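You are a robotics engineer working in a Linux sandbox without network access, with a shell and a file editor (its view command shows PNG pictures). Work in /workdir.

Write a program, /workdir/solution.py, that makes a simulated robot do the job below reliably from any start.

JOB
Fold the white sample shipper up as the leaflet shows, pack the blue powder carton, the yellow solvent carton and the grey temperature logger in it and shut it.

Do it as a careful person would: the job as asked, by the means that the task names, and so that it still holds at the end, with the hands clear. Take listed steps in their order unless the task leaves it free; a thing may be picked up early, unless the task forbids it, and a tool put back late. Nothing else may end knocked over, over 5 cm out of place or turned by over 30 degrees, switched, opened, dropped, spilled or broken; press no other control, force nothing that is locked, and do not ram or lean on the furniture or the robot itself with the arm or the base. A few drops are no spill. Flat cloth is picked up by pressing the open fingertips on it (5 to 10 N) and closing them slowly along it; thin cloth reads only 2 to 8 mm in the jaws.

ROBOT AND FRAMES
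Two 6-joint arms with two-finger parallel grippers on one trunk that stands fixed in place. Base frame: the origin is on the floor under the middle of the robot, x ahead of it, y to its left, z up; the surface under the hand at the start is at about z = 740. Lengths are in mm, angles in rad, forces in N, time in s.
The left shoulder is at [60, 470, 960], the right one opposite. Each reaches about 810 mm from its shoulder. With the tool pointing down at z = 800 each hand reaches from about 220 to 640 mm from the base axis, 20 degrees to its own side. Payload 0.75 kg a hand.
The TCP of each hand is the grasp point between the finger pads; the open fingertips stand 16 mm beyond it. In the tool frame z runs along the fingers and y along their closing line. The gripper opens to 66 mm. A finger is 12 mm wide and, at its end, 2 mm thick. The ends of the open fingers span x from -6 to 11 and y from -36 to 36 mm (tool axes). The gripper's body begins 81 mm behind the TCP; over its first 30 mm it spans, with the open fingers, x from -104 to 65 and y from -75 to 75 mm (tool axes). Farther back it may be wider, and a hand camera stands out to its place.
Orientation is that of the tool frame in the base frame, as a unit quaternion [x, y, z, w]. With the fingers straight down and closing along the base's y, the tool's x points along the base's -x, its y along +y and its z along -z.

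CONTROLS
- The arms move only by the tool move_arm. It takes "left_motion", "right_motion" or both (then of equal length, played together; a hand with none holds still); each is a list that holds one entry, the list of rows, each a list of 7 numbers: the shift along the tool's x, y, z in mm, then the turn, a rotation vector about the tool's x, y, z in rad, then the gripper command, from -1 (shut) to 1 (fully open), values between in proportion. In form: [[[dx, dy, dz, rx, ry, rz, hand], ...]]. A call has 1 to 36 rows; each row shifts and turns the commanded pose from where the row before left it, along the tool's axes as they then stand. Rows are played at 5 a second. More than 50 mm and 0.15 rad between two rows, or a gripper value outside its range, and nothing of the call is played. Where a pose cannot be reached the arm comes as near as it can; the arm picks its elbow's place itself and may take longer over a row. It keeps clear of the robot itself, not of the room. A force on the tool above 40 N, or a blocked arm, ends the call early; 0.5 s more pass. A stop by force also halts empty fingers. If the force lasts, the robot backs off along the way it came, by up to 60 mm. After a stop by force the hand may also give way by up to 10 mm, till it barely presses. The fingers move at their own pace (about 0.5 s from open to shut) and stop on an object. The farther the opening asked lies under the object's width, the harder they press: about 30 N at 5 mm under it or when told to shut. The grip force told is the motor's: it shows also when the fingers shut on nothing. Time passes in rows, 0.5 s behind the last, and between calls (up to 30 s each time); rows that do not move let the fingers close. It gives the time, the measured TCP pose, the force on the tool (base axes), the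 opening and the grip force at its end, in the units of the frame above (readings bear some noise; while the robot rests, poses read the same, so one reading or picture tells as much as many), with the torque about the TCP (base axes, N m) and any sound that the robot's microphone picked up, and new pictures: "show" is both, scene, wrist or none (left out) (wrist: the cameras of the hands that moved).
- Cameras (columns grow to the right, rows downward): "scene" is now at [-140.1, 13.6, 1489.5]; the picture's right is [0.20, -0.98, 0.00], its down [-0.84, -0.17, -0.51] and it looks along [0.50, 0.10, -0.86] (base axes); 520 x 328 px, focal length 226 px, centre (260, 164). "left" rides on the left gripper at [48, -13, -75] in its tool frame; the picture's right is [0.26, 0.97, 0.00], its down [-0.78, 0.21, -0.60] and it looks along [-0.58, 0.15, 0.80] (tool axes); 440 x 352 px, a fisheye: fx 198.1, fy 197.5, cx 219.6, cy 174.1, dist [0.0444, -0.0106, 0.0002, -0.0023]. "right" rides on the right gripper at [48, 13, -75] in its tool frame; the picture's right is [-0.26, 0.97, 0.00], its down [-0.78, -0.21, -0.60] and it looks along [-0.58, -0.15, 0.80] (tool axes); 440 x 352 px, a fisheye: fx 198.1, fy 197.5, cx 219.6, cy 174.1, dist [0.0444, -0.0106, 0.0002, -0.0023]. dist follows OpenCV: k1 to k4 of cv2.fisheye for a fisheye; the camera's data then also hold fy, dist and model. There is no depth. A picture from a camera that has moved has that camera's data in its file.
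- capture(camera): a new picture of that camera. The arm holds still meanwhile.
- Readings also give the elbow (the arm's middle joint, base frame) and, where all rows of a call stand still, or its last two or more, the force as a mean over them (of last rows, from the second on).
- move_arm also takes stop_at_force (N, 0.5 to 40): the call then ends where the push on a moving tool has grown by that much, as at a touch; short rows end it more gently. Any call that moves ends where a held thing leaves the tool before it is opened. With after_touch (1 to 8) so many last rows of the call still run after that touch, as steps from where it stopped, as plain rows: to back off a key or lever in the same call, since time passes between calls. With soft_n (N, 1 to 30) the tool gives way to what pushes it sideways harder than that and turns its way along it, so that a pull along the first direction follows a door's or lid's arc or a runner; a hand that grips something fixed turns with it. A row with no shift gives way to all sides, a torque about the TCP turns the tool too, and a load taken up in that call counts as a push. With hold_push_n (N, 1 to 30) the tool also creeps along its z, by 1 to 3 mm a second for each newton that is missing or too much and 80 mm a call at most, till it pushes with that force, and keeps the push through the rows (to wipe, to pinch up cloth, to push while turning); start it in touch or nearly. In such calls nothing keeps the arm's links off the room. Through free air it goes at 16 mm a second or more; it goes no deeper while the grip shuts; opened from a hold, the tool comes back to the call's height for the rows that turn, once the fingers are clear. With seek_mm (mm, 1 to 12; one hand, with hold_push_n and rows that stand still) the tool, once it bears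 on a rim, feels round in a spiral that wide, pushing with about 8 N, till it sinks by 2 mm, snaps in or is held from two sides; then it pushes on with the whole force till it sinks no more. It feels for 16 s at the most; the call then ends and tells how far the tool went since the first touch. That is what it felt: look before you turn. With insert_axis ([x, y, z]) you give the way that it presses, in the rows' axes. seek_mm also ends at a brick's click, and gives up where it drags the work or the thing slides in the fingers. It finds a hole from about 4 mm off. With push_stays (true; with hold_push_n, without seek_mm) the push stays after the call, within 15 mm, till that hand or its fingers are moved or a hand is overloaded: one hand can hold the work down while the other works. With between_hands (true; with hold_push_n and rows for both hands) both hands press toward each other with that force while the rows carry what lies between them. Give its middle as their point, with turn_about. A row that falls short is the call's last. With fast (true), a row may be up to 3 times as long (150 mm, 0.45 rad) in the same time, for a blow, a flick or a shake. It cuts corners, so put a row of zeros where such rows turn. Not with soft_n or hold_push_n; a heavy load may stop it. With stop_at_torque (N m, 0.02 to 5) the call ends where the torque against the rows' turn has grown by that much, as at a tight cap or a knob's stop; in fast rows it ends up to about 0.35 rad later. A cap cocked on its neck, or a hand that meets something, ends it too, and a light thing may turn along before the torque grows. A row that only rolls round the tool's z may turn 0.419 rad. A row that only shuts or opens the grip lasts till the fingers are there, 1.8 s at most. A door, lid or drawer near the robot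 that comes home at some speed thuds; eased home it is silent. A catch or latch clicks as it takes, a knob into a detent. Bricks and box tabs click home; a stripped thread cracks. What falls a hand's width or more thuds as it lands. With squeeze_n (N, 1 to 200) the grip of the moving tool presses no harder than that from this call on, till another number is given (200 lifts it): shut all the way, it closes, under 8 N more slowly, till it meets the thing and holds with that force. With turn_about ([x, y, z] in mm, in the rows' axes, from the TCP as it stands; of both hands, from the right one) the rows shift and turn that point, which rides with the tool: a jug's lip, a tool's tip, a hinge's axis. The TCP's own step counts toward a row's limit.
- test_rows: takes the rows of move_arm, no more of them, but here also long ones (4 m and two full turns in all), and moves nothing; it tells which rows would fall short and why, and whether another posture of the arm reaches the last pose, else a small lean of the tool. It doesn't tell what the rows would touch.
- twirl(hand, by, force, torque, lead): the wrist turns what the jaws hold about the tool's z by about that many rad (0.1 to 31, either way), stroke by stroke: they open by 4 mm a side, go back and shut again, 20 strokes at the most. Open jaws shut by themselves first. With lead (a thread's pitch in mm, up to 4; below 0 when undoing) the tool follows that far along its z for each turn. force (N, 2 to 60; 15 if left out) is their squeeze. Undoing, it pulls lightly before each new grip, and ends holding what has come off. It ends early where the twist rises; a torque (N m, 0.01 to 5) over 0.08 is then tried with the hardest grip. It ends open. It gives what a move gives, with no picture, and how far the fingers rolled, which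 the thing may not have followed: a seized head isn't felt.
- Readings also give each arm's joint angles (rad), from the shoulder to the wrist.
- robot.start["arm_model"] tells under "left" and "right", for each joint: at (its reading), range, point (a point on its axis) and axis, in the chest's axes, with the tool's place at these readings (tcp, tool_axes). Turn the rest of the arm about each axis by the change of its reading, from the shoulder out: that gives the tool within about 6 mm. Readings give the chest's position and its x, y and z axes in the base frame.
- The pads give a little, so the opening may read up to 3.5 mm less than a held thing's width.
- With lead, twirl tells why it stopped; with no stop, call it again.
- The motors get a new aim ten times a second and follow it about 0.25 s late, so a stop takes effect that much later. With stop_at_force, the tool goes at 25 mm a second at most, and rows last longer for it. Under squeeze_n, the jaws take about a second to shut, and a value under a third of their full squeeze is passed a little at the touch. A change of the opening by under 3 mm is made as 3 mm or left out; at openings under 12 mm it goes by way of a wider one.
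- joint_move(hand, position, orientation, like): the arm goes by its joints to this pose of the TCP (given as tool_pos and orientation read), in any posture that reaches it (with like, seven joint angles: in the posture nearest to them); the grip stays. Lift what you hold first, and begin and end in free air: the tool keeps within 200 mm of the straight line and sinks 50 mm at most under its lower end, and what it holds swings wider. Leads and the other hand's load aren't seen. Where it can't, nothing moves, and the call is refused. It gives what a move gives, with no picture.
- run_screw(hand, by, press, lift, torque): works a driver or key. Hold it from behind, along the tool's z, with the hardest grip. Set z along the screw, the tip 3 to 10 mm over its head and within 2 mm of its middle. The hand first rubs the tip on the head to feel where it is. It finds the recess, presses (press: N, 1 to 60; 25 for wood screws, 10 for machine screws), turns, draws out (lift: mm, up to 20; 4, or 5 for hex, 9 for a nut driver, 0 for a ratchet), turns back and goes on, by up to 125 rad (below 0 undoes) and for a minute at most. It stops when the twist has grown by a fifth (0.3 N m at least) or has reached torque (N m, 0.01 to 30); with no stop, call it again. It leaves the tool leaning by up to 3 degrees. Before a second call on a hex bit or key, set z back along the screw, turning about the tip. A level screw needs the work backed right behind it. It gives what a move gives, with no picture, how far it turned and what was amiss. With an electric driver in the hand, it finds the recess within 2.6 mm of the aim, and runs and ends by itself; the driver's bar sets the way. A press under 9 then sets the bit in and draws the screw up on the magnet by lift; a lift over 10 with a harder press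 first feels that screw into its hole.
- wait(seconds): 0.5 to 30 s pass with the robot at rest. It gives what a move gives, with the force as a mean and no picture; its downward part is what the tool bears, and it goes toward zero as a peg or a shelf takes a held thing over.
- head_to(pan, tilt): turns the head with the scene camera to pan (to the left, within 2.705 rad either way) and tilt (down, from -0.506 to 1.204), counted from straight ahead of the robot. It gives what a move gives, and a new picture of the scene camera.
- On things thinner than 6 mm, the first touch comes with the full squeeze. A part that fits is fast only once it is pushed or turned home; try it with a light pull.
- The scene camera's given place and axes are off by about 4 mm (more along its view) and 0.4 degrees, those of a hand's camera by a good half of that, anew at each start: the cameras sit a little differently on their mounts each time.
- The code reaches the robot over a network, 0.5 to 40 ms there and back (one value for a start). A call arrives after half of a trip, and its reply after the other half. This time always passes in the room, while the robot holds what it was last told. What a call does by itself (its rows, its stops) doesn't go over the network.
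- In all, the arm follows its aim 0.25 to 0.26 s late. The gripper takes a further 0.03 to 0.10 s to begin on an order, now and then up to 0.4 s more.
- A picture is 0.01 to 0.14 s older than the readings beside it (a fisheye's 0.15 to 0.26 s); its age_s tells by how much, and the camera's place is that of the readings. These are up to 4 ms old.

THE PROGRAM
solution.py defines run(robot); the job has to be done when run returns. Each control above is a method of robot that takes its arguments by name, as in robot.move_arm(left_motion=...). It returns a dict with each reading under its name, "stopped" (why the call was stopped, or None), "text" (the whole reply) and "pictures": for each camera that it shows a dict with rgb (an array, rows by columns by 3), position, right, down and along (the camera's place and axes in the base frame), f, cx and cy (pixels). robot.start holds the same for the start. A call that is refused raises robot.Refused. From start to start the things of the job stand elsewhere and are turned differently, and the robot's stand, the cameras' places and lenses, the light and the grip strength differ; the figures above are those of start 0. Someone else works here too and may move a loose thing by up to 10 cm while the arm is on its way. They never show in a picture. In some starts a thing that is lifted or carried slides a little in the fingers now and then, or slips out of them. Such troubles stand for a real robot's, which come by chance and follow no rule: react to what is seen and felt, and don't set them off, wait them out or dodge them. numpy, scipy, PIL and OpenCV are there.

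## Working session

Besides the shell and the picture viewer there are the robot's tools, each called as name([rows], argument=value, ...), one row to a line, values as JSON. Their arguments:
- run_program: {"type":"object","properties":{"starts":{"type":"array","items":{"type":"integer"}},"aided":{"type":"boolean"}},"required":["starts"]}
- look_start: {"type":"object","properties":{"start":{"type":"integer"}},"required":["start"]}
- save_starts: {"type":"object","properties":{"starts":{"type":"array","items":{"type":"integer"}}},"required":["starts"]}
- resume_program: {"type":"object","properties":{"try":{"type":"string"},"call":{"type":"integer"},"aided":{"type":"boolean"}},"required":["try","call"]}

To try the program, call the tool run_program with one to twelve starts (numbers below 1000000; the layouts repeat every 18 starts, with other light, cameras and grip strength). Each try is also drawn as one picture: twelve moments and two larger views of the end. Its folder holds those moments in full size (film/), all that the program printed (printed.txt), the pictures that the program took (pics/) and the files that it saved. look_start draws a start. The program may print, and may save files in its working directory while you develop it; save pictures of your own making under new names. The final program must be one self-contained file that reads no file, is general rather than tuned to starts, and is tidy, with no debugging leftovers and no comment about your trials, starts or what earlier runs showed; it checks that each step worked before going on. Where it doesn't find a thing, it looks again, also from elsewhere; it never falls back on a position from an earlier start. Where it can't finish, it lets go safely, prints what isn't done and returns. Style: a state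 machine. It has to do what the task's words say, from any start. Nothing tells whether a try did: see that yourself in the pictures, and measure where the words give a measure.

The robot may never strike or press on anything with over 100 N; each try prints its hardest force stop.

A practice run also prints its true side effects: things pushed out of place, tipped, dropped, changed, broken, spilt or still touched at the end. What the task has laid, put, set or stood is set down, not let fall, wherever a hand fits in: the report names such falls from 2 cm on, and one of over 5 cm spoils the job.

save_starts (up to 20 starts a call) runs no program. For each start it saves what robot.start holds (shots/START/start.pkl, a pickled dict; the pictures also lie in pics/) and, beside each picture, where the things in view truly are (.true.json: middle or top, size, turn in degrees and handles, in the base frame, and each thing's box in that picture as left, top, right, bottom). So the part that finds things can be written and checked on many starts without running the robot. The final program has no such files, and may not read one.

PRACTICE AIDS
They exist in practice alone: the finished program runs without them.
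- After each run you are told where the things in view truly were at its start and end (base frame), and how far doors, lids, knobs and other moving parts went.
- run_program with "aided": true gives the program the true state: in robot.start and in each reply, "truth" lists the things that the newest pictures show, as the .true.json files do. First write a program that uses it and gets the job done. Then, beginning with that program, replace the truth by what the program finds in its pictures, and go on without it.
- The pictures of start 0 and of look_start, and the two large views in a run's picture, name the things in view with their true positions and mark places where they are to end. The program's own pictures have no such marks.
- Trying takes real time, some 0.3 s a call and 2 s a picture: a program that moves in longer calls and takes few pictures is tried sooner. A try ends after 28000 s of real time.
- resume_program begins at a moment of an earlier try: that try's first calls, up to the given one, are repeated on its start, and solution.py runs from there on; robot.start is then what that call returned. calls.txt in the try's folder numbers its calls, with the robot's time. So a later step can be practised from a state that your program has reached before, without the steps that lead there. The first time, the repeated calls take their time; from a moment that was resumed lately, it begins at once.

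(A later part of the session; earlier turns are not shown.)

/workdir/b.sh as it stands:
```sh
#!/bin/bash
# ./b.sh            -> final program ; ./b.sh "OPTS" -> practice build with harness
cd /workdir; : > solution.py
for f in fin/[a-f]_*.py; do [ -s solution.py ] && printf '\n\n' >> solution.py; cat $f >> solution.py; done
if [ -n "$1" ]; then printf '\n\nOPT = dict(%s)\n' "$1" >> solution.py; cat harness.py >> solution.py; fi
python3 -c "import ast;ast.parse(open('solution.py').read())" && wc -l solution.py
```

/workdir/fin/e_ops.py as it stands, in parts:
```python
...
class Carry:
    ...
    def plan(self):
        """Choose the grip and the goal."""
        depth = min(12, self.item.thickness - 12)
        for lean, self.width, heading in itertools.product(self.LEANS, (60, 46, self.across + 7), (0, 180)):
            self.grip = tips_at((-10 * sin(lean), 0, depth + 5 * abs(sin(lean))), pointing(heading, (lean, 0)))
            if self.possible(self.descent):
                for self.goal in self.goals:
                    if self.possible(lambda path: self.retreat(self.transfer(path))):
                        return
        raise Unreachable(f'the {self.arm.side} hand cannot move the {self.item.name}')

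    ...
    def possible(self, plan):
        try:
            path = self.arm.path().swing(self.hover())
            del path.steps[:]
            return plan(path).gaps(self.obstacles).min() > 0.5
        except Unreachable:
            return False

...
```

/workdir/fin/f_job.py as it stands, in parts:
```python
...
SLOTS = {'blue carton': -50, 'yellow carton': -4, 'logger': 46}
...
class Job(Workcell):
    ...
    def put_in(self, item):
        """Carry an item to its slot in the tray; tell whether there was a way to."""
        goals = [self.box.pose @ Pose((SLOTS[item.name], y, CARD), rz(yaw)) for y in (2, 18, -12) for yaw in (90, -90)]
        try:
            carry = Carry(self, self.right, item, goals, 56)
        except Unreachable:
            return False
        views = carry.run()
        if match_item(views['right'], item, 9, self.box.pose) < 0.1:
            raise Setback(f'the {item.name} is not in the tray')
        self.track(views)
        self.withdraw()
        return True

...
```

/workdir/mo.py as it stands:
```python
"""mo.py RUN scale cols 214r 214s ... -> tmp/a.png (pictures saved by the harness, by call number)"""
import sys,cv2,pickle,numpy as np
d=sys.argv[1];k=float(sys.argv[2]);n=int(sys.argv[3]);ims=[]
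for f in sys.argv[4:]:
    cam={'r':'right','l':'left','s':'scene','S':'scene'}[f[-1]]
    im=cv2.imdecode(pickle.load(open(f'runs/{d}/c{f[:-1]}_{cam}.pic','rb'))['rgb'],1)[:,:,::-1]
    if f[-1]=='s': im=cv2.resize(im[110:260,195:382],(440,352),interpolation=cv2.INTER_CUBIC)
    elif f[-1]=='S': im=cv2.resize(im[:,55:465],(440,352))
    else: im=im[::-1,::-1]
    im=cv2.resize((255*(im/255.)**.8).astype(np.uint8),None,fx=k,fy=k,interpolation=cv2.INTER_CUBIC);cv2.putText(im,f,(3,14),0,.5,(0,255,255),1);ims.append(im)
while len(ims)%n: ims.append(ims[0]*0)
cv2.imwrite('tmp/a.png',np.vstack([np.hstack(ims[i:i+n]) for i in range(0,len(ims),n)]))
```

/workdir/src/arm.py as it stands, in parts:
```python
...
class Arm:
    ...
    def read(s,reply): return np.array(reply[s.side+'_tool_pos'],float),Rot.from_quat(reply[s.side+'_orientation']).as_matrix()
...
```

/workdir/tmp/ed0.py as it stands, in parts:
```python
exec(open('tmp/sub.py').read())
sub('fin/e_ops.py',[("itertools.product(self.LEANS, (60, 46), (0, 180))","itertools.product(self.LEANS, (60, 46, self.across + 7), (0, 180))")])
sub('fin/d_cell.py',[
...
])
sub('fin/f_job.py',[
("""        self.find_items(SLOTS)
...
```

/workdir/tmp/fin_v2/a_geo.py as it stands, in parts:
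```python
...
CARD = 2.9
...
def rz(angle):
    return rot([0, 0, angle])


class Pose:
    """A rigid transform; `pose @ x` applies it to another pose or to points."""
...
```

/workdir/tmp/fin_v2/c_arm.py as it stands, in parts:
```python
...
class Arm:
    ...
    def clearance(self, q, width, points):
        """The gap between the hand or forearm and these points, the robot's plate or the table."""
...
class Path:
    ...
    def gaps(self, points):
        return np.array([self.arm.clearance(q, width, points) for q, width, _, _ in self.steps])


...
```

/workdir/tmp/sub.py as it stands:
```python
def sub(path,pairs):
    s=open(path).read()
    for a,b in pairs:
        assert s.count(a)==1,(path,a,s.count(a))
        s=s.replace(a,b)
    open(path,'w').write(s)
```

```bash
cd /workdir && cat runs/059_start10/log.txt | cut -c1-260 | head -70; ls runs/059_start10 | tr '\n' ' ' | cut -c1-1500
```

```text
== 205 PACK t=676 real=1
206 items blue 352 -247 0 (err 1 1 -1) yell 430 -244 0 (err 6 3 1) logg 502 -243 0 (err -1 3 0) 
207 match 0.76 blue 355 -248 0 (err 4 -0 -1)
dropped [('blue p', [332.0, -42.0, 758.0], -85.0, 0), ('yellow', [424.0, -247.0, 755.0], 179.0, 0), ('grey t', [503.0, -246.0, 749.0], 0.0, 0)]
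209 SETBACK [('pack', 1922), ('put_in', 1903), ('run', 1530), ('play', 2162)]
Setback while packing the items: dropped.
215 recover.find_box 181-0 at 382 -30 0 err 2 1 0 LW88(+2) LBE89(+0) LS89(+1) IW92(+4) BW41(+1) FL59(+0) WT88(-6) LFE90(-8) FW89(+1) RFE90(-1) RW88(+0) RBE89(+0) RS90(-2)
== 215 PACK t=704 real=17
226 items yell 429 -244 0 (err 5 3 1) logg 502 -243 0 (err -1 3 0) missing blue carton
228 match 0.92 blue 334 -41 96 (err 2 1 1)
232 match 0.37 blue 332 -36 90 (err 3 -7 0)
232 pack.put_in 142-0 at 379 -30 -1 err 2 2 1 WT88(-6) LFE90(-8)
== 233 PACK t=753 real=47
234 items yell 427 -244 0 (err 3 3 1) logg 502 -243 0 (err -1 3 0) 
235 match 0.77 yell 429 -246 0 (err 5 1 1)
238 match 0.91 yell 374 -25 90 (err 3 1 1)
238 pack.put_in 177-0 at 373 -30 -1 err 1 0 -0 WT88(-6) LFE90(-8)
== 239 PACK t=776 real=59
240 items logg 505 -242 0 (err 2 4 0) 
240 SETBACK [('pack', 1925)]
Setback while packing the items: there is no room to grip the logger.
245 recover.find_box 174-0 at 373 -30 -1 err 1 1 -0 WT88(-6) LFE90(-8)
== 245 PACK t=786 real=65
246 items logg 505 -242 0 (err 2 4 0) 
246 SETBACK [('pack', 1925)]
Setback while packing the items: there is no room to grip the logger.
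251 recover.find_box 171-0 at 373 -30 -1 err 1 1 -0 WT88(-6) LFE90(-8)
== 251 PACK t=797 real=72
252 items logg 505 -242 0 (err 2 4 0) 
252 SETBACK [('pack', 1925)]
Setback while packing the items: there is no room to grip the logger.
257 recover.find_box 160-0 at 373 -30 -1 err 1 1 -0 WT88(-6) LFE90(-8)
== 257 PACK t=807 real=79
258 items logg 505 -242 0 (err 2 4 0) 
258 SETBACK [('pack', 1925)]
Setback while packing the items: there is no room to grip the logger.
264 recover.find_box 161-0 at 373 -30 -1 err 1 1 -0 WT88(-6) LFE90(-8) RFE90(-4)
== 264 PACK t=818 real=86
265 items logg 505 -242 0 (err 2 4 0) 
265 SETBACK [('pack', 1925)]
there is no room to grip the logger
halted
END t=819 real=89 at 373 -30 -1 err 1 1 -0 LW88(+1) LBE89(-1) LS89(+1) IW92(+4) BW41(+1) FL59(+1) WT88(-6) LFE90(-8) FW89(+0) RFE90(-4) RW88(+2) RBE89(-1) RS90(-2)
c206_scene.pic c207_right.pic c207_scene.pic c209_right.pic c209_scene.pic c215_scene.pic c216_scene.pic c217_scene.pic c218_scene.pic c219_right.pic c219_scene.pic c221_right.pic c221_scene.pic c223_left.pic c223_scene.pic c225_left.pic c225_scene.pic c227_right.pic c227_scene.pic c229_right.pic c229_scene.pic c232_right.pic c232_scene.pic c234_scene.pic c235_right.pic c235_scene.pic c238_right.pic c238_scene.pic c240_scene.pic c245_scene.pic c246_scene.pic c251_scene.pic c252_scene.pic c257_scene.pic c258_scene.pic c264_scene.pic c265_scene.pic calls.txt film film.png log.txt pics printed.txt replies.pkl snap205.pkl snap215.pkl snap233.pkl snap239.pkl snap245.pkl snap251.pkl snap257.pkl snap264.pkl solution.py 
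```

```bash
cd /workdir && cat > tmp/ed.py <<'EOF'
exec(open('tmp/sub.py').read())
sub('fin/e_ops.py',[("""        \"\"\"Choose the grip and the goal.\"\"\"
        depth = min(12, self.item.thickness - 12)
        for lean, self.width, heading in itertools.product(self.LEANS, (60, 46, self.across + 7), (0, 180)):
""","""        \"\"\"Choose the grip and the goal; as a last resort the fingers may nudge a neighbour aside.\"\"\"
        depth, widths = min(12, self.item.thickness - 12), (60, 46, self.across + 7)
        for self.least_gap, lean, self.width, heading in itertools.product((0.5, -3), self.LEANS, widths, (0, 180)):
"""),
("""            return plan(path).gaps(self.obstacles).min() > 0.5
""","""            steps = reversed(plan(path).steps)
            return all(self.arm.clearance(q, width, self.obstacles) > self.least_gap for q, width, _, _ in steps)
""")])
sub('fin/f_job.py',[("""        goals = [self.box.pose @ Pose((SLOTS[item.name], y, CARD), rz(yaw)) for y in (2, 18, -12) for yaw in (90, -90)]
""","""        goals = [self.box.pose @ Pose((SLOTS[item.name] + x, y, CARD), rz(yaw))
                 for x, y, yaw in itertools.product((0, 3, -3), (2, 18, -12), (90, -90))]
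""")])
EOF
python3 tmp/ed.py; ./b.sh "resume='059_start10/snap239', setbacks=5, stop='SHUT', pre='drops(-160,-84)'"; cat mc.py | head -60
```

```text
2166 solution.py
"""Monte Carlo of dry runs: worst margins per step.  mc.py [runs]"""
import os,sys
os.environ['ONLY']='NOTHING'
exec(open('dry2.py').read().replace("if __name__=='__main__'","if 0"))
W={}
for seed in range(1,1+int(sys.argv[1]) if len(sys.argv)>1 else 13):
    main((590,700,640)[seed%3],seed,quiet=True)
    for k,m in M.items():
        for a,v in m.items():
            if a!='rows': W.setdefault(k,{})[a]=min(W.get(k,{}).get(a,999),v)
for k,m in W.items():
    low={a:round(v) for a,v in m.items() if v<{'hands':28}.get(a,17 if 'reach' in a else 10)}
    if low: print(k,low)
print('failures',len(FAILS))
```

resume_program(try="059_start10", call=239, aided=true)

```text
start 10: the program ran to its end; ended at 879 s after 46 calls; force stops 0; side effects: ship logger is still touched; picture: runs/060_start10/film.png
truly, at the start (base frame, mm): white sample shipper middle [465.0, 260.0, 741.0], turned -13.0 degrees; blue powder carton middle [433.0, -108.0, 755.0], turned -106.0 degrees; white sample shipper inside top [466.0, 262.0, 743.0], turned -13.0 degrees; yellow solvent carton middle [514.0, -34.0, 755.0], turned -171.0 degrees; grey temperature logger middle [383.0, 52.0, 749.0], turned 150.0 degrees; white sample shipper left side middle [360.0, 284.0, 741.0], turned to 0.0 degrees (shut 90.0, open 0.0); white sample shipper left front ear middle [342.0, 204.0, 741.0], turned to -0.0 degrees (shut 90.0, open 0.0); white sample shipper left back ear middle [378.0, 363.0, 741.0], turned to 0.0 degrees (shut 90.0, open 0.0); white sample shipper inner wall middle [436.0, 134.0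, 741.0], turned to 0.0 degrees (shut 90.0, open 0.0); white sample shipper front wall middle [447.0, 182.0, 741.0], turned to -0.0 degrees (shut 90.0, open 0.0); white sample shipper back wall middle [483.0, 339.0, 741.0], turned to -0.0 degrees (shut 90.0, open 0.0); white sample shipper wall top middle [442.0, 157.0, 741.0], turned to -0.0 degrees (shut 90.0, open 0.0); white sample shipper left lid wing middle [406.0, 437.0, 741.0], turned to 0.0 degrees (shut 90.0, open 0.0); white sample shipper lid middle [500.0, 413.0, 741.0], turned to -0.0 degrees (shut 90.0, open 0.0); white sample shipper right side middle [571.0, 236.0, 741.0], turned to 0.0 degrees (shut 90.0, open 0.0); white sample shipper right front ear middle [552.0, 156.0, 741.0], turned to -0.0 degrees (shut 90.0, open 0.0)
truly, at the end (base frame, mm): white sample shipper middle [373.0, -30.0, 741.0], turned -1.0 degrees; blue powder carton middle [323.0, -29.0, 758.0], turned -91.0 degrees; white sample shipper inside top [373.0, -28.0, 743.0], turned -1.0 degrees; yellow solvent carton middle [371.0, -26.0, 758.0], turned 89.0 degrees; grey temperature logger middle [442.0, -87.0, 796.0], turned -65.0 degrees; white sample shipper right side middle [460.0, -32.0, 763.0], turned to 89.6 degrees (shut 90.0, open 0.0); white sample shipper wall top middle [372.0, -86.0, 785.0], turned to 87.5 degrees (shut 90.0, open 0.0); white sample shipper front wall middle [371.0, -89.0, 763.0], turned to 89.3 degrees (shut 90.0, open 0.0); white sample shipper inner wall middle [372.0, -82.0, 764.0], turned to 91.5 degrees (shut 90.0, open 0.0); white sample shipper right back ear middle [437.0, 25.0, 763.0], turned to 88.9 degrees (shut 90.0, open 0.0); white sample shipper back wall middle [375.0, 46.0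, 756.0], turned to 40.7 degrees (shut 90.0, open 0.0); white sample shipper right lid wing middle [459.0, 92.0, 819.0], turned to 88.0 degrees (shut 90.0, open 0.0); white sample shipper left side middle [286.0, -28.0, 763.0], turned to 89.0 degrees (shut 90.0, open 0.0); white sample shipper left back ear middle [312.0, 28.0, 763.0], turned to 88.8 degrees (shut 90.0, open 0.0); white sample shipper lid middle [376.0, 102.0, 805.0], turned to 0.6 degrees (shut 90.0, open 0.0); white sample shipper lid flap middle [377.0, 140.0, 858.0], turned to 58.9 degrees (shut 90.0, open 0.0)
truly, parts that move: white sample shipper left side turns from 90 (shut) to 0 (open) degrees: 0 at the start, 0 to 89 on the way, 89 at the end; white sample shipper left front ear turns from 90 (shut) to 0 (open) degrees: -0 at the start, -0 to -0 on the way, -0 at the end; white sample shipper left back ear turns from 90 (shut) to 0 (open) degrees: 0 at the start, 0 to 88.8 on the way, 88.8 at the end; white sample shipper inner wall turns from 90 (shut) to 0 (open) degrees: 0 at the start, 0 to 91.5 on the way, 91.5 at the end; white sample shipper front wall turns from 90 (shut) to 0 (open) degrees: -0 at the start, -0 to 89.3 on the way, 89.3 at the end; white sample shipper back wall turns from 90 (shut) to 0 (open) degrees: -0 at the start, -0 to 41.2 on the way, 40.7 at the end; white sample shipper wall top turns from 90 (shut) to 0 (open) degrees: -0 at the start, -0 to 87.5 on the way, 87.5 at the end; white sample shipper left lid wing turns from 90 (shut) to 0 (open) degrees: 0 at the start, 0 to 88.1 on the way, 88.1 at the end
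243 SETBACK [('pack', 1924), ('put_in', 1905), ('run', 1531), ('play', 2164)]
Setback while packing the items: dropped.
253 SETBACK [('pack', 1924), ('put_in', 1905), ('run', 1531), ('play', 2164)]
Setback while packing the items: dropped.
261 SETBACK [('pack', 1924), ('put_in', 1905), ('run', 1524), ('approach', 1515)]
Setback while packing the items: the logger is not where it was.
269 SETBACK [('pack', 1924), ('put_in', 1905), ('run', 1524), ('approach', 1515)]
Setback while packing the items: the logger is not where it was.
277 SETBACK [('pack', 1924), ('put_in', 1905), ('run', 1524), ('approach', 1515)]
Setback while packing the items: the logger is not where it was.
285 SETBACK [('pack', 1924), ('put_in', 1905), ('run', 1524), ('approach', 1515)]
END t=879 real=100 at 373 -30 -1 err 2 1 -0 LW88(+1) LBE89(-1) LS89(+1) IW92(+4) BW41(+1) FL59(+1) WT88(-6) LFE90(-8) FW89(+0) RFE90(-2) RW88(+2) RBE89(-0) RS90(-3)
```

```bash
cd /workdir && cat runs/060_start10/log.txt | cut -c1-200 | head -30; ls runs/060_start10 | grep pic | tr '\n' ' ' | cut -c1-700; python3 mo.py 060_start10 1 3 253s 253r 259s 260r 260S 250r
```

```text
== 239 PACK t=776 real=46
240 items logg 505 -242 0 (err 2 4 0) 
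241 match 0.67 logg 508 -244 0 (err 5 2 0)
dropped [('blue p', [323.0, -29.0, 758.0], -91.0, 0), ('yellow', [371.0, -26.0, 758.0], 89.0, 0), ('grey t', [471.0, -160.0, 749.0], -37.0, 0)]
243 SETBACK [('pack', 1924), ('put_in', 1905), ('run', 1531), ('play', 2164)]
Setback while packing the items: dropped.
249 recover.find_box 170-0 at 373 -30 -1 err 2 1 -0 LW88(+1) LBE89(-1) LS89(+1) IW92(+4) BW41(+1) FL59(+0) WT88(-6) LFE90(-8) FW89(+0) RFE90(-2) RW88(+1) RBE89(-1) RS90(-2)
== 249 PACK t=802 real=58
250 items logg 474 -157 144 (err 3 3 1) 
251 match 0.73 logg 474 -157 144 (err 3 3 1)
dropped [('blue p', [323.0, -29.0, 758.0], -91.0, 0), ('yellow', [371.0, -26.0, 758.0], 89.0, 0), ('grey t', [443.0, -87.0, 795.0], -67.0, 3)]
253 SETBACK [('pack', 1924), ('put_in', 1905), ('run', 1531), ('play', 2164)]
Setback while packing the items: dropped.
259 recover.find_box 155-0 at 373 -30 -1 err 2 1 -0 WT88(-6) LFE90(-8)
== 259 PACK t=825 real=72
260 items logg 480 -85 117 (err 37 2 4 TILT 3) 
261 match 0.23 logg 459 -64 111 (err 16 23 -2 TILT 3)
261 SETBACK [('pack', 1924), ('put_in', 1905), ('run', 1524), ('approach', 1515)]
Setback while packing the items: the logger is not where it was.
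267 recover.find_box 155-0 at 373 -30 -1 err 2 1 -0 WT88(-6) LFE90(-8)
== 267 PACK t=841 real=80
268 items logg 480 -85 117 (err 37 2 4 TILT 3) 
269 match 0.22 logg 459 -64 108 (err 16 23 -5 TILT 3)
269 SETBACK [('pack', 1924), ('put_in', 1905), ('run', 1524), ('approach', 1515)]
Setback while packing the items: the logger is not where it was.
275 recover.find_box 149-0 at 373 -30 -1 err 2 1 -0 WT88(-6) LFE90(-8)
== 275 PACK t=857 real=88
276 items logg 480 -85 114 (err 37 2 1 TILT 3) 
277 match 0.24 logg 459 -64 108 (err 16 23 -5 TILT 3)
277 SETBACK [('pack', 1924), ('put_in', 1905), ('run', 1524), ('approach', 1515)]
c240_scene.pic c241_right.pic c241_scene.pic c243_right.pic c243_scene.pic c249_scene.pic c250_scene.pic c251_right.pic c251_scene.pic c253_right.pic c253_scene.pic c259_scene.pic c260_scene.pic c261_right.pic c261_scene.pic c267_scene.pic c268_scene.pic c269_right.pic c269_scene.pic c275_scene.pic c276_scene.pic c277_right.pic c277_scene.pic c283_scene.pic c284_scene.pic c285_right.pic c285_scene.pic pics Traceback (most recent call last):
  File "/workdir/mo.py", line 6, in <module>
    im=cv2.imdecode(pickle.load(open(f'runs/{d}/c{f[:-1]}_{cam}.pic','rb'))['rgb'],1)[:,:,::-1]
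                                ~~~~^^^^^^^^^^^^^^^^^^^^^^^^^^^^^^^^^^^^^^
FileNotFoundError: [Errno 2] No such file or directory: 'runs/060_start10/c260_right.pic'
```

```bash
cd /workdir && python3 mo.py 060_start10 1 3 253s 253r 260s 261r 260S 251r
```

```text
(no output)
```

View /workdir/tmp/a.png

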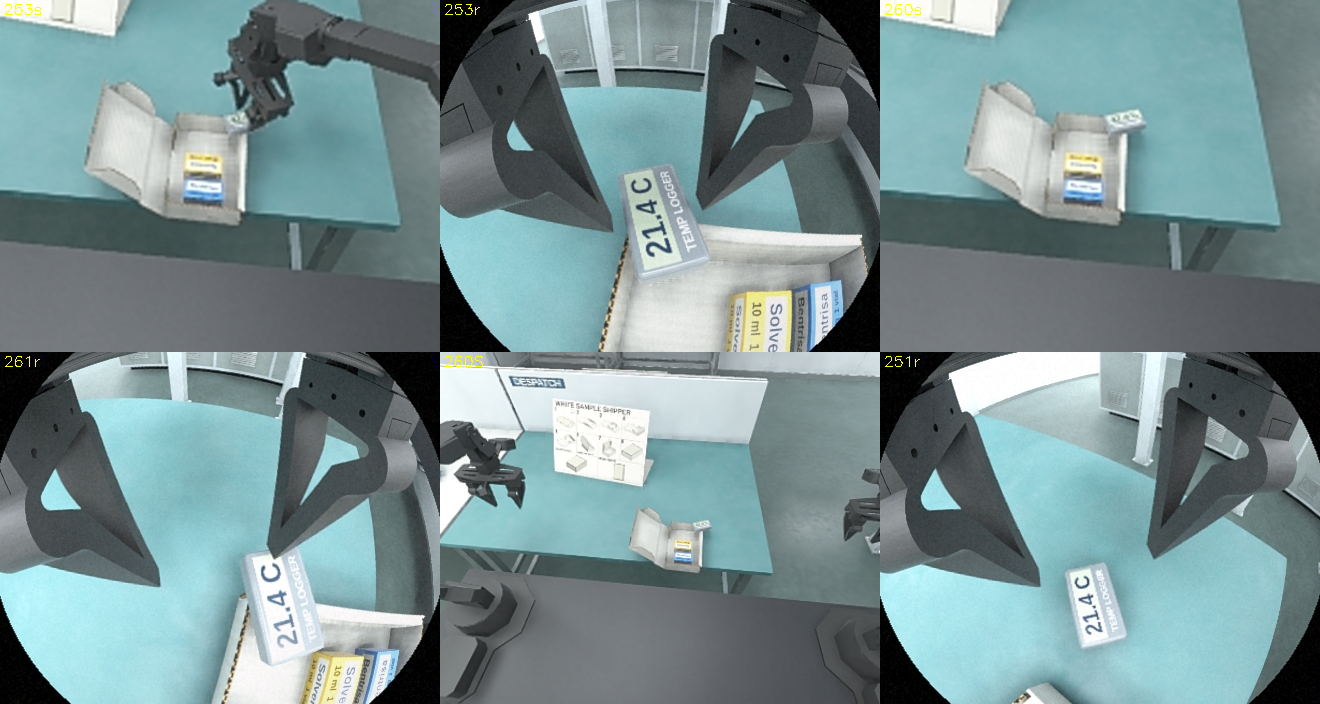

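```bash
cd /workdir && ./b.sh && timeout 550 python3 mc.py 6; ./b.sh "setbacks=6"
```

```text
2040 solution.py
front_wall.seat {'rfing': 7}
lid.fold {'lbox': 9}
shut.tuck_in {'lbox': -11}
shut.lift_off {'lbox': -10}
failures 0
2166 solution.py
```

run_program(starts=[106,107,108,109,111,112,116,119,121,123], aided=true)

```text
start 106: the program ran to its end; ended at 214 s after 74 calls; force stops 0; side effects: none; picture: runs/061_start106/film.png
truly, at the start (base frame, mm): white sample shipper middle [462.0, 234.0, 741.0], turned -13.0 degrees; blue powder carton middle [467.0, -94.0, 755.0], turned -137.0 degrees; white sample shipper inside top [462.0, 236.0, 743.0], turned -13.0 degrees; yellow solvent carton middle [532.0, 30.0, 755.0], turned 5.0 degrees; grey temperature logger middle [465.0, -191.0, 749.0], turned 162.0 degrees; white sample shipper left side middle [356.0, 259.0, 741.0], turned to 0.0 degrees (shut 90.0, open 0.0); white sample shipper front wall middle [443.0, 156.0, 741.0], turned to -0.0 degrees (shut 90.0, open 0.0); white sample shipper left front ear middle [338.0, 178.0, 741.0], turned to -0.0 degrees (shut 90.0, open 0.0); white sample shipper wall top middle [438.0, 131.0, 741.0], turned to -0.0 degrees (shut 90.0, open 0.0); white sample shipper back wall middle [480.0, 313.0, 741.0], turned to -0.0 degrees (shut 90.0, open 0.0); white sample shipper left back ear middle [375.0, 337.0, 741.0], turned to 0.0 degrees (shut 90.0, open 0.0); white sample shipper inner wall middle [432.0, 108.0, 741.0], turned to 0.0 degrees (shut 90.0, open 0.0); white sample shipper right side middle [567.0, 210.0, 741.0], turned to 0.0 degrees (shut 90.0, open 0.0); white sample shipper right front ear middle [548.0, 129.0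, 741.0], turned to -0.0 degrees (shut 90.0, open 0.0); white sample shipper lid middle [497.0, 386.0, 741.0], turned to -0.0 degrees (shut 90.0, open 0.0); white sample shipper left lid wing middle [403.0, 411.0, 741.0], turned to 0.0 degrees (shut 90.0, open 0.0)
truly, at the end (base frame, mm): white sample shipper middle [462.0, 234.0, 741.0], turned -13.0 degrees; blue powder carton middle [433.0, -249.0, 755.0], turned 178.0 degrees; white sample shipper inside top [462.0, 236.0, 743.0], turned -13.0 degrees; yellow solvent carton middle [532.0, 30.0, 755.0], turned 5.0 degrees; grey temperature logger middle [343.0, -250.0, 749.0], turned 180.0 degrees; white sample shipper inner wall middle [432.0, 108.0, 741.0], turned to 0.0 degrees (shut 90.0, open 0.0); white sample shipper wall top middle [438.0, 131.0, 741.0], turned to -0.0 degrees (shut 90.0, open 0.0); white sample shipper right front ear middle [548.0, 129.0, 741.0], turned to -0.0 degrees (shut 90.0, open 0.0); white sample shipper front wall middle [443.0, 156.0, 741.0], turned to -0.0 degrees (shut 90.0, open 0.0); white sample shipper left front ear middle [338.0, 178.0, 741.0], turned to -0.0 degrees (shut 90.0, open 0.0); white sample shipper right side middle [567.0, 210.0, 741.0], turned to 0.0 degrees (shut 90.0, open 0.0); white sample shipper left side middle [356.0, 259.0, 741.0], turned to 0.0 degrees (shut 90.0, open 0.0); white sample shipper right back ear middle [585.0, 288.0, 741.0], turned to 0.0 degrees (shut 90.0, open 0.0); white sample shipper left lid wing middle [403.0, 411.0, 741.0], turned to 0.0 degrees (shut 90.0, open 0.0); white sample shipper back wall middle [480.0, 313.0, 741.0], turned to -0.0 degrees (shut 90.0, open 0.0); white sample shipper left back ear middle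 [375.0, 337.0, 741.0], turned to 0.0 degrees (shut 90.0, open 0.0)
truly, parts that move: white sample shipper left side turns from 90 (shut) to 0 (open) degrees: 0 at the start, 0 to 0 on the way, 0 at the end; white sample shipper front wall turns from 90 (shut) to 0 (open) degrees: -0 at the start, -0 to -0 on the way, -0 at the end; white sample shipper left front ear turns from 90 (shut) to 0 (open) degrees: -0 at the start, -0 to -0 on the way, -0 at the end; white sample shipper wall top turns from 90 (shut) to 0 (open) degrees: -0 at the start, -0 to -0 on the way, -0 at the end; white sample shipper back wall turns from 90 (shut) to 0 (open) degrees: -0 at the start, -0 to -0 on the way, -0 at the end; white sample shipper left back ear turns from 90 (shut) to 0 (open) degrees: 0 at the start, 0 to 0 on the way, 0 at the end; white sample shipper inner wall turns from 90 (shut) to 0 (open) degrees: 0 at the start, 0 to 0 on the way, 0 at the end; white sample shipper right side turns from 90 (shut) to 0 (open) degrees: 0 at the start, 0 to 0 on the way, 0 at the end
26 SETBACK [('clear', 1647), ('run', 1524), ('approach', 1519), ('plan', 1481)]
Setback while moving the items out of the way: the right hand cannot move the yellow carton.
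34 SETBACK [('clear', 1647), ('run', 1524), ('approach', 1519), ('plan', 1481)]
Setback while moving the items out of the way: the right hand cannot move the yellow carton.
42 SETBACK [('clear', 1647), ('run', 1524), ('approach', 1519), ('plan', 1481)]
Setback while moving the items out of the way: the right hand cannot move the yellow carton.
50 SETBACK [('clear', 1647), ('run', 1524), ('approach', 1519), ('plan', 1481)]
Setback while moving the items out of the way: the right hand cannot move the yellow carton.
58 SETBACK [('clear', 1647), ('run', 1524), ('approach', 1519), ('plan', 1481)]
Setback while moving the items out of the way: the right hand cannot move the yellow carton.
66 SETBACK [('clear', 1647), ('run', 1524), ('approach', 1519), ('plan', 1481)]
Setback while moving the items out of the way: the right hand cannot move the yellow carton.
74 SETBACK [('clear', 1647), ('run', 1524), ('approach', 1519), ('plan', 1481)]
END t=214 real=294 at 462 234 -13 err -10 3 0

start 107: the program ran to its end; ended at 1077 s after 357 calls; force stops 0; side effects: shipper is still touched; shipper front is still touched; shipper inner is still touched; picture: runs/061_start107/film.png
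truly, at the start (base frame, mm): white sample shipper middle [320.0, 231.0, 741.0], turned -84.0 degrees; blue powder carton middle [241.0, -142.0, 755.0], turned 34.0 degrees; white sample shipper inside top [322.0, 231.0, 743.0], turned -84.0 degrees; yellow solvent carton middle [456.0, -21.0, 755.0], turned 104.0 degrees; grey temperature logger middle [318.0, 14.0, 749.0], turned -83.0 degrees; white sample shipper right front ear middle [249.0, 115.0, 741.0], turned to -0.0 degrees (shut 90.0, open 0.0); white sample shipper right side middle [332.0, 123.0, 741.0], turned to 0.0 degrees (shut 90.0, open 0.0); white sample shipper right back ear middle [411.0, 132.0, 741.0], turned to 0.0 degrees (shut 90.0, open 0.0); white sample shipper left back ear middle [388.0, 347.0, 741.0], turned to 0.0 degrees (shut 90.0, open 0.0); white sample shipper left side middle [308.0, 338.0, 741.0], turned to 0.0 degrees (shut 90.0, open 0.0); white sample shipper back wall middle [400.0, 239.0, 741.0], turned to -0.0 degrees (shut 90.0, open 0.0); white sample shipper left lid wing middle [468.0, 345.0, 741.0], turned to 0.0 degrees (shut 90.0, open 0.0); white sample shipper left front ear middle [226.0, 329.0, 741.0], turned to -0.0 degrees (shut 90.0, open 0.0); white sample shipper front wall middle [240.0, 222.0, 741.0], turned to -0.0 degrees (shut 90.0, open 0.0); white sample shipper wall top middle [215.0, 219.0, 741.0], turned to -0.0 degrees (shut 90.0, open 0.0); white sample shipper inner wall middle [191.0, 217.0, 741.0], turned to 0.0 degrees (shut 90.0, open 0.0)
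truly, at the end (base frame, mm): white sample shipper middle [373.0, 36.0, 742.0], turned 0.0 degrees; blue powder carton middle [307.0, -244.0, 755.0], turned 0.0 degrees; white sample shipper inside top [373.0, 38.0, 743.0], turned 0.0 degrees; yellow solvent carton middle [398.0, -245.0, 755.0], turned -179.0 degrees; grey temperature logger middle [491.0, -245.0, 749.0], turned 0.0 degrees; white sample shipper wall top middle [373.0, -35.0, 786.0], turned to 17.7 degrees (shut 90.0, open 0.0); white sample shipper back wall middle [374.0, 117.0, 742.0], turned to 0.3 degrees (shut 90.0, open 0.0); white sample shipper inner wall middle [373.0, -14.0, 792.0], turned to 82.0 degrees (shut 90.0, open 0.0); white sample shipper front wall middle [373.0, -29.0, 762.0], turned to 73.2 degrees (shut 90.0, open 0.0); white sample shipper right front ear middle [434.0, -20.0, 765.0], turned to 89.4 degrees (shut 90.0, open 0.0); white sample shipper left back ear middle [310.0, 94.0, 764.0], turned to 86.7 degrees (shut 90.0, open 0.0); white sample shipper right back ear middle [438.0, 93.0, 765.0], turned to 87.0 degrees (shut 90.0, open 0.0); white sample shipper left front ear middle [312.0, -20.0, 765.0], turned to 88.7 degrees (shut 90.0, open 0.0); white sample shipper right side middle [462.0, 36.0, 763.0], turned to 84.9 degrees (shut 90.0, open 0.0); white sample shipper lid middle [374.0, 193.0, 742.0], turned to -0.0 degrees (shut 90.0, open 0.0); white sample shipper left side middle [285.0, 37.0, 763.0], turned to 86.3 degrees (shut 90.0, open 0.0)
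truly, parts that move: white sample shipper right front ear turns from 90 (shut) to 0 (open) degrees: -0 at the start, -42.7 to 152.2 on the way, 89.4 at the end; white sample shipper right side turns from 90 (shut) to 0 (open) degrees: 0 at the start, 0 to 150.1 on the way, 84.9 at the end; white sample shipper right back ear turns from 90 (shut) to 0 (open) degrees: 0 at the start, -42.6 to 151.2 on the way, 87 at the end; white sample shipper left back ear turns from 90 (shut) to 0 (open) degrees: 0 at the start, -27.9 to 149.8 on the way, 86.7 at the end; white sample shipper left side turns from 90 (shut) to 0 (open) degrees: 0 at the start, 0 to 146.5 on the way, 86.3 at the end; white sample shipper back wall turns from 90 (shut) to 0 (open) degrees: -0 at the start, -2 to 1.9 on the way, 0.3 at the end; white sample shipper left lid wing turns from 90 (shut) to 0 (open) degrees: 0 at the start, 0 to 1.2 on the way, 1.1 at the end; white sample shipper left front ear turns from 90 (shut) to 0 (open) degrees: -0 at the start, -27.9 to 150.1 on the way, 88.7 at the end
207 SETBACK [('front_wall', 1784), ('seat', 1397), ('squeeze', 1393)]
Setback while raising the front wall: the inner wall is not folded against the front wall.
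222 SETBACK [('front_wall', 1783), ('roll', 1376), ('play', 990)]
Setback while raising the front wall: a move ended early: stopped in row 16 (right hand): the held thing left the tool; the commanded pose is now the measured one.
246 SETBACK [('front_wall', 1784), ('seat', 1397), ('squeeze', 1393)]
Setback while raising the front wall: the inner wall is not folded against the front wall.
276 SETBACK [('front_wall', 1784), ('seat', 1397), ('squeeze', 1393)]
Setback while raising the front wall: the inner wall is not folded against the front wall.
306 SETBACK [('front_wall', 1784), ('seat', 1397), ('squeeze', 1393)]
Setback while raising the front wall: the inner wall is not folded against the front wall.
336 SETBACK [('front_wall', 1784), ('seat', 1397), ('squeeze', 1393)]
Setback while raising the front wall: the inner wall is not folded against the front wall.
357 SETBACK [('front_wall', 1783), ('roll', 1376), ('play', 990)]
END t=1077 real=820 at 373 36 0 err 3 2 -1 RFE89(+0) LS86(-1) RS85(-1) LFE89(-0) LBE87(+0) RBE87(+1) FW73(-26) WT18(+13) IW82(-65)

start 108: the program ran to its end; ended at 996 s after 336 calls; force stops 0; side effects: shipper is still touched; shipper front is still touched; shipper roll is still touched; shipper inner is still touched; picture: runs/061_start108/film.png
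truly, at the start (base frame, mm): white sample shipper middle [362.0, 279.0, 741.0], turned 6.0 degrees; blue powder carton middle [318.0, -79.0, 755.0], turned 115.0 degrees; white sample shipper inside top [362.0, 281.0, 743.0], turned 6.0 degrees; yellow solvent carton middle [312.0, 22.0, 755.0], turned 53.0 degrees; grey temperature logger middle [233.0, -63.0, 749.0], turned 54.0 degrees; white sample shipper right back ear middle [462.0, 369.0, 741.0], turned to 0.0 degrees (shut 90.0, open 0.0); white sample shipper right side middle [470.0, 289.0, 741.0], turned to 0.0 degrees (shut 90.0, open 0.0); white sample shipper back wall middle [354.0, 359.0, 741.0], turned to -0.0 degrees (shut 90.0, open 0.0); white sample shipper inner wall middle [375.0, 149.0, 741.0], turned to 0.0 degrees (shut 90.0, open 0.0); white sample shipper right lid wing middle [444.0, 446.0, 741.0], turned to 0.0 degrees (shut 90.0, open 0.0); white sample shipper lid middle [347.0, 434.0, 741.0], turned to -0.0 degrees (shut 90.0, open 0.0); white sample shipper left front ear middle [263.0, 186.0, 741.0], turned to -0.0 degrees (shut 90.0, open 0.0); white sample shipper wall top middle [372.0, 174.0, 741.0], turned to -0.0 degrees (shut 90.0, open 0.0); white sample shipper right front ear middle [477.0, 207.0, 741.0], turned to -0.0 degrees (shut 90.0, open 0.0); white sample shipper front wall middle [370.0, 199.0, 741.0], turned to -0.0 degrees (shut 90.0, open 0.0); white sample shipper left back ear middle [247.0, 348.0, 741.0], turned to 0.0 degrees (shut 90.0, open 0.0)
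truly, at the end (base frame, mm): white sample shipper middle [373.0, 45.0, 742.0], turned 0.0 degrees; blue powder carton middle [315.0, -253.0, 755.0], turned -180.0 degrees; white sample shipper inside top [373.0, 47.0, 743.0], turned 0.0 degrees; yellow solvent carton middle [494.0, -256.0, 755.0], turned -1.0 degrees; grey temperature logger middle [404.0, -253.0, 749.0], turned 0.0 degrees; white sample shipper back wall middle [373.0, 126.0, 741.0], turned to 0.5 degrees (shut 90.0, open 0.0); white sample shipper right front ear middle [433.0, -11.0, 764.0], turned to 89.4 degrees (shut 90.0, open 0.0); white sample shipper front wall middle [373.0, -16.0, 763.0], turned to 85.6 degrees (shut 90.0, open 0.0); white sample shipper wall top middle [373.0, -18.0, 788.0], turned to -11.9 degrees (shut 90.0, open 0.0); white sample shipper inner wall middle [373.0, -11.0, 811.0], turned to 38.7 degrees (shut 90.0, open 0.0); white sample shipper left back ear middle [310.0, 102.0, 763.0], turned to 86.4 degrees (shut 90.0, open 0.0); white sample shipper right back ear middle [436.0, 102.0, 764.0], turned to 87.1 degrees (shut 90.0, open 0.0); white sample shipper right side middle [460.0, 45.0, 763.0], turned to 87.5 degrees (shut 90.0, open 0.0); white sample shipper left front ear middle [313.0, -11.0, 764.0], turned to 89.5 degrees (shut 90.0, open 0.0); white sample shipper lid middle [373.0, 201.0, 742.0], turned to -0.4 degrees (shut 90.0, open 0.0); white sample shipper left side middle [286.0, 45.0, 763.0], turned to 88.4 degrees (shut 90.0, open 0.0)
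truly, parts that move: white sample shipper right back ear turns from 90 (shut) to 0 (open) degrees: 0 at the start, -29.9 to 150.9 on the way, 87.1 at the end; white sample shipper right side turns from 90 (shut) to 0 (open) degrees: 0 at the start, 0 to 147.1 on the way, 87.5 at the end; white sample shipper back wall turns from 90 (shut) to 0 (open) degrees: -0 at the start, -1.9 to 5.2 on the way, 0.5 at the end; white sample shipper inner wall turns from 90 (shut) to 0 (open) degrees: 0 at the start, 0 to 134 on the way, 38.7 at the end; white sample shipper right lid wing turns from 90 (shut) to 0 (open) degrees: 0 at the start, 0 to 0.9 on the way, 0.8 at the end; white sample shipper lid turns from 90 (shut) to 0 (open) degrees: -0 at the start, -0.5 to 1.4 on the way, -0.4 at the end; white sample shipper left front ear turns from 90 (shut) to 0 (open) degrees: -0 at the start, -34.7 to 150.9 on the way, 89.5 at the end; white sample shipper wall top turns from 90 (shut) to 0 (open) degrees: -0 at the start, -20.2 to 98 on the way, -11.9 at the end
182 SETBACK [('front_wall', 1784), ('seat', 1397), ('squeeze', 1393)]
Setback while raising the front wall: the inner wall is not folded against the front wall.
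206 SETBACK [('front_wall', 1784), ('seat', 1397), ('squeeze', 1393)]
Setback while raising the front wall: the inner wall is not folded against the front wall.
236 SETBACK [('front_wall', 1784), ('seat', 1397), ('squeeze', 1393)]
Setback while raising the front wall: the inner wall is not folded against the front wall.
266 SETBACK [('front_wall', 1784), ('seat', 1397), ('squeeze', 1393)]
Setback while raising the front wall: the inner wall is not folded against the front wall.
296 SETBACK [('front_wall', 1784), ('seat', 1397), ('squeeze', 1393)]
Setback while raising the front wall: the inner wall is not folded against the front wall.
312 SETBACK [('front_wall', 1783), ('roll', 1377), ('play', 990)]
Setback while raising the front wall: a move ended early: stopped in row 1 (right hand): the held thing left the tool; the commanded pose is now the measured one.
336 SETBACK [('front_wall', 1784), ('seat', 1397), ('squeeze', 1393)]
END t=996 real=802 at 373 45 0 err -3 8 0 LBE86(-0) LS88(-1) RBE87(-0) IW39(+13) LFE90(-0) WT-12(+42) RS88(+0) FW86(-38) RFE89(-0)

start 109: the program ran to its end; ended at 1047 s after 350 calls; force stops 0; side effects: shipper is still touched; shipper front is still touched; shipper roll is still touched; shipper inner is still touched; picture: runs/061_start109/film.png
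truly, at the start (base frame, mm): white sample shipper middle [424.0, 244.0, 741.0], turned 60.0 degrees; blue powder carton middle [278.0, -93.0, 755.0], turned 45.0 degrees; white sample shipper inside top [422.0, 244.0, 743.0], turned 60.0 degrees; yellow solvent carton middle [319.0, 62.0, 755.0], turned 129.0 degrees; grey temperature logger middle [497.0, -55.0, 749.0], turned 10.0 degrees; white sample shipper back wall middle [354.0, 284.0, 741.0], turned to -0.0 degrees (shut 90.0, open 0.0); white sample shipper left side middle [369.0, 150.0, 741.0], turned to 0.0 degrees (shut 90.0, open 0.0); white sample shipper left back ear middle [300.0, 191.0, 741.0], turned to 0.0 degrees (shut 90.0, open 0.0); white sample shipper lid middle [289.0, 322.0, 741.0], turned to -0.0 degrees (shut 90.0, open 0.0); white sample shipper front wall middle [493.0, 203.0, 741.0], turned to -0.0 degrees (shut 90.0, open 0.0); white sample shipper right side middle [478.0, 337.0, 741.0], turned to 0.0 degrees (shut 90.0, open 0.0); white sample shipper right back ear middle [409.0, 377.0, 741.0], turned to 0.0 degrees (shut 90.0, open 0.0); white sample shipper wall top middle [515.0, 190.0, 741.0], turned to -0.0 degrees (shut 90.0, open 0.0); white sample shipper left lid wing middle [237.0, 239.0, 741.0], turned to 0.0 degrees (shut 90.0, open 0.0); white sample shipper left front ear middle [441.0, 109.0, 741.0], turned to -0.0 degrees (shut 90.0, open 0.0); white sample shipper right lid wing middle [335.0, 408.0, 741.0], turned to 0.0 degrees (shut 90.0, open 0.0)
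truly, at the end (base frame, mm): white sample shipper middle [374.0, 38.0, 741.0], turned -1.0 degrees; blue powder carton middle [312.0, -240.0, 755.0], turned 0.0 degrees; white sample shipper inside top [374.0, 40.0, 743.0], turned -1.0 degrees; yellow solvent carton middle [495.0, -238.0, 755.0], turned -179.0 degrees; grey temperature logger middle [403.0, -238.0, 749.0], turned 2.0 degrees; white sample shipper back wall middle [375.0, 119.0, 742.0], turned to 0.5 degrees (shut 90.0, open 0.0); white sample shipper front wall middle [373.0, -23.0, 763.0], turned to 83.8 degrees (shut 90.0, open 0.0); white sample shipper wall top middle [373.0, -26.0, 788.0], turned to -6.3 degrees (shut 90.0, open 0.0); white sample shipper right front ear middle [433.0, -19.0, 764.0], turned to 89.4 degrees (shut 90.0, open 0.0); white sample shipper inner wall middle [373.0, -18.0, 810.0], turned to 37.3 degrees (shut 90.0, open 0.0); white sample shipper left back ear middle [313.0, 96.0, 763.0], turned to 87.4 degrees (shut 90.0, open 0.0); white sample shipper right back ear middle [438.0, 94.0, 764.0], turned to 86.7 degrees (shut 90.0, open 0.0); white sample shipper right side middle [461.0, 37.0, 763.0], turned to 88.2 degrees (shut 90.0, open 0.0); white sample shipper left front ear middle [314.0, -17.0, 763.0], turned to 89.3 degrees (shut 90.0, open 0.0); white sample shipper left side middle [288.0, 39.0, 763.0], turned to 90.5 degrees (shut 90.0, open 0.0); white sample shipper lid middle [376.0, 194.0, 742.0], turned to -0.3 degrees (shut 90.0, open 0.0)
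truly, parts that move: white sample shipper back wall turns from 90 (shut) to 0 (open) degrees: -0 at the start, -2.9 to 4 on the way, 0.5 at the end; white sample shipper left side turns from 90 (shut) to 0 (open) degrees: 0 at the start, 0 to 152 on the way, 90.5 at the end; white sample shipper left back ear turns from 90 (shut) to 0 (open) degrees: 0 at the start, -50.1 to 150.4 on the way, 87.4 at the end; white sample shipper lid turns from 90 (shut) to 0 (open) degrees: -0 at the start, -0.4 to 2.1 on the way, -0.3 at the end; white sample shipper front wall turns from 90 (shut) to 0 (open) degrees: -0 at the start, -2.5 to 90.6 on the way, 83.8 at the end; white sample shipper right side turns from 90 (shut) to 0 (open) degrees: 0 at the start, 0 to 148.8 on the way, 88.2 at the end; white sample shipper right back ear turns from 90 (shut) to 0 (open) degrees: 0 at the start, -37.6 to 151.4 on the way, 86.7 at the end; white sample shipper wall top turns from 90 (shut) to 0 (open) degrees: -0 at the start, -16.2 to 98 on the way, -6.3 at the end
170 SETBACK [('front_wall', 1783), ('roll', 1377), ('play', 990)]
Setback while raising the front wall: a move ended early: stopped in row 1 (right hand): the held thing left the tool; the commanded pose is now the measured one.
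212 SETBACK [('front_wall', 1784), ('seat', 1397), ('squeeze', 1393)]
Setback while raising the front wall: the inner wall is not folded against the front wall.
236 SETBACK [('front_wall', 1784), ('seat', 1397), ('squeeze', 1393)]
Setback while raising the front wall: the inner wall is not folded against the front wall.
266 SETBACK [('front_wall', 1784), ('seat', 1397), ('squeeze', 1393)]
Setback while raising the front wall: the inner wall is not folded against the front wall.
290 SETBACK [('front_wall', 1784), ('seat', 1397), ('squeeze', 1393)]
Setback while raising the front wall: the inner wall is not folded against the front wall.
320 SETBACK [('front_wall', 1784), ('seat', 1397), ('squeeze', 1393)]
Setback while raising the front wall: the inner wall is not folded against the front wall.
350 SETBACK [('front_wall', 1784), ('seat', 1397), ('squeeze', 1393)]
END t=1047 real=778 at 374 38 -1 err 0 -4 -0 RBE87(+1) LFE89(+0) LS90(-1) RS88(+1) LBE87(-0) FW84(-45) RFE89(+5) WT-6(+37) IW37(+24)

start 111: the program ran to its end; ended at 876 s after 284 calls; force stops 1, the hardest at 40 N; side effects: none; picture: runs/061_start111/film.png
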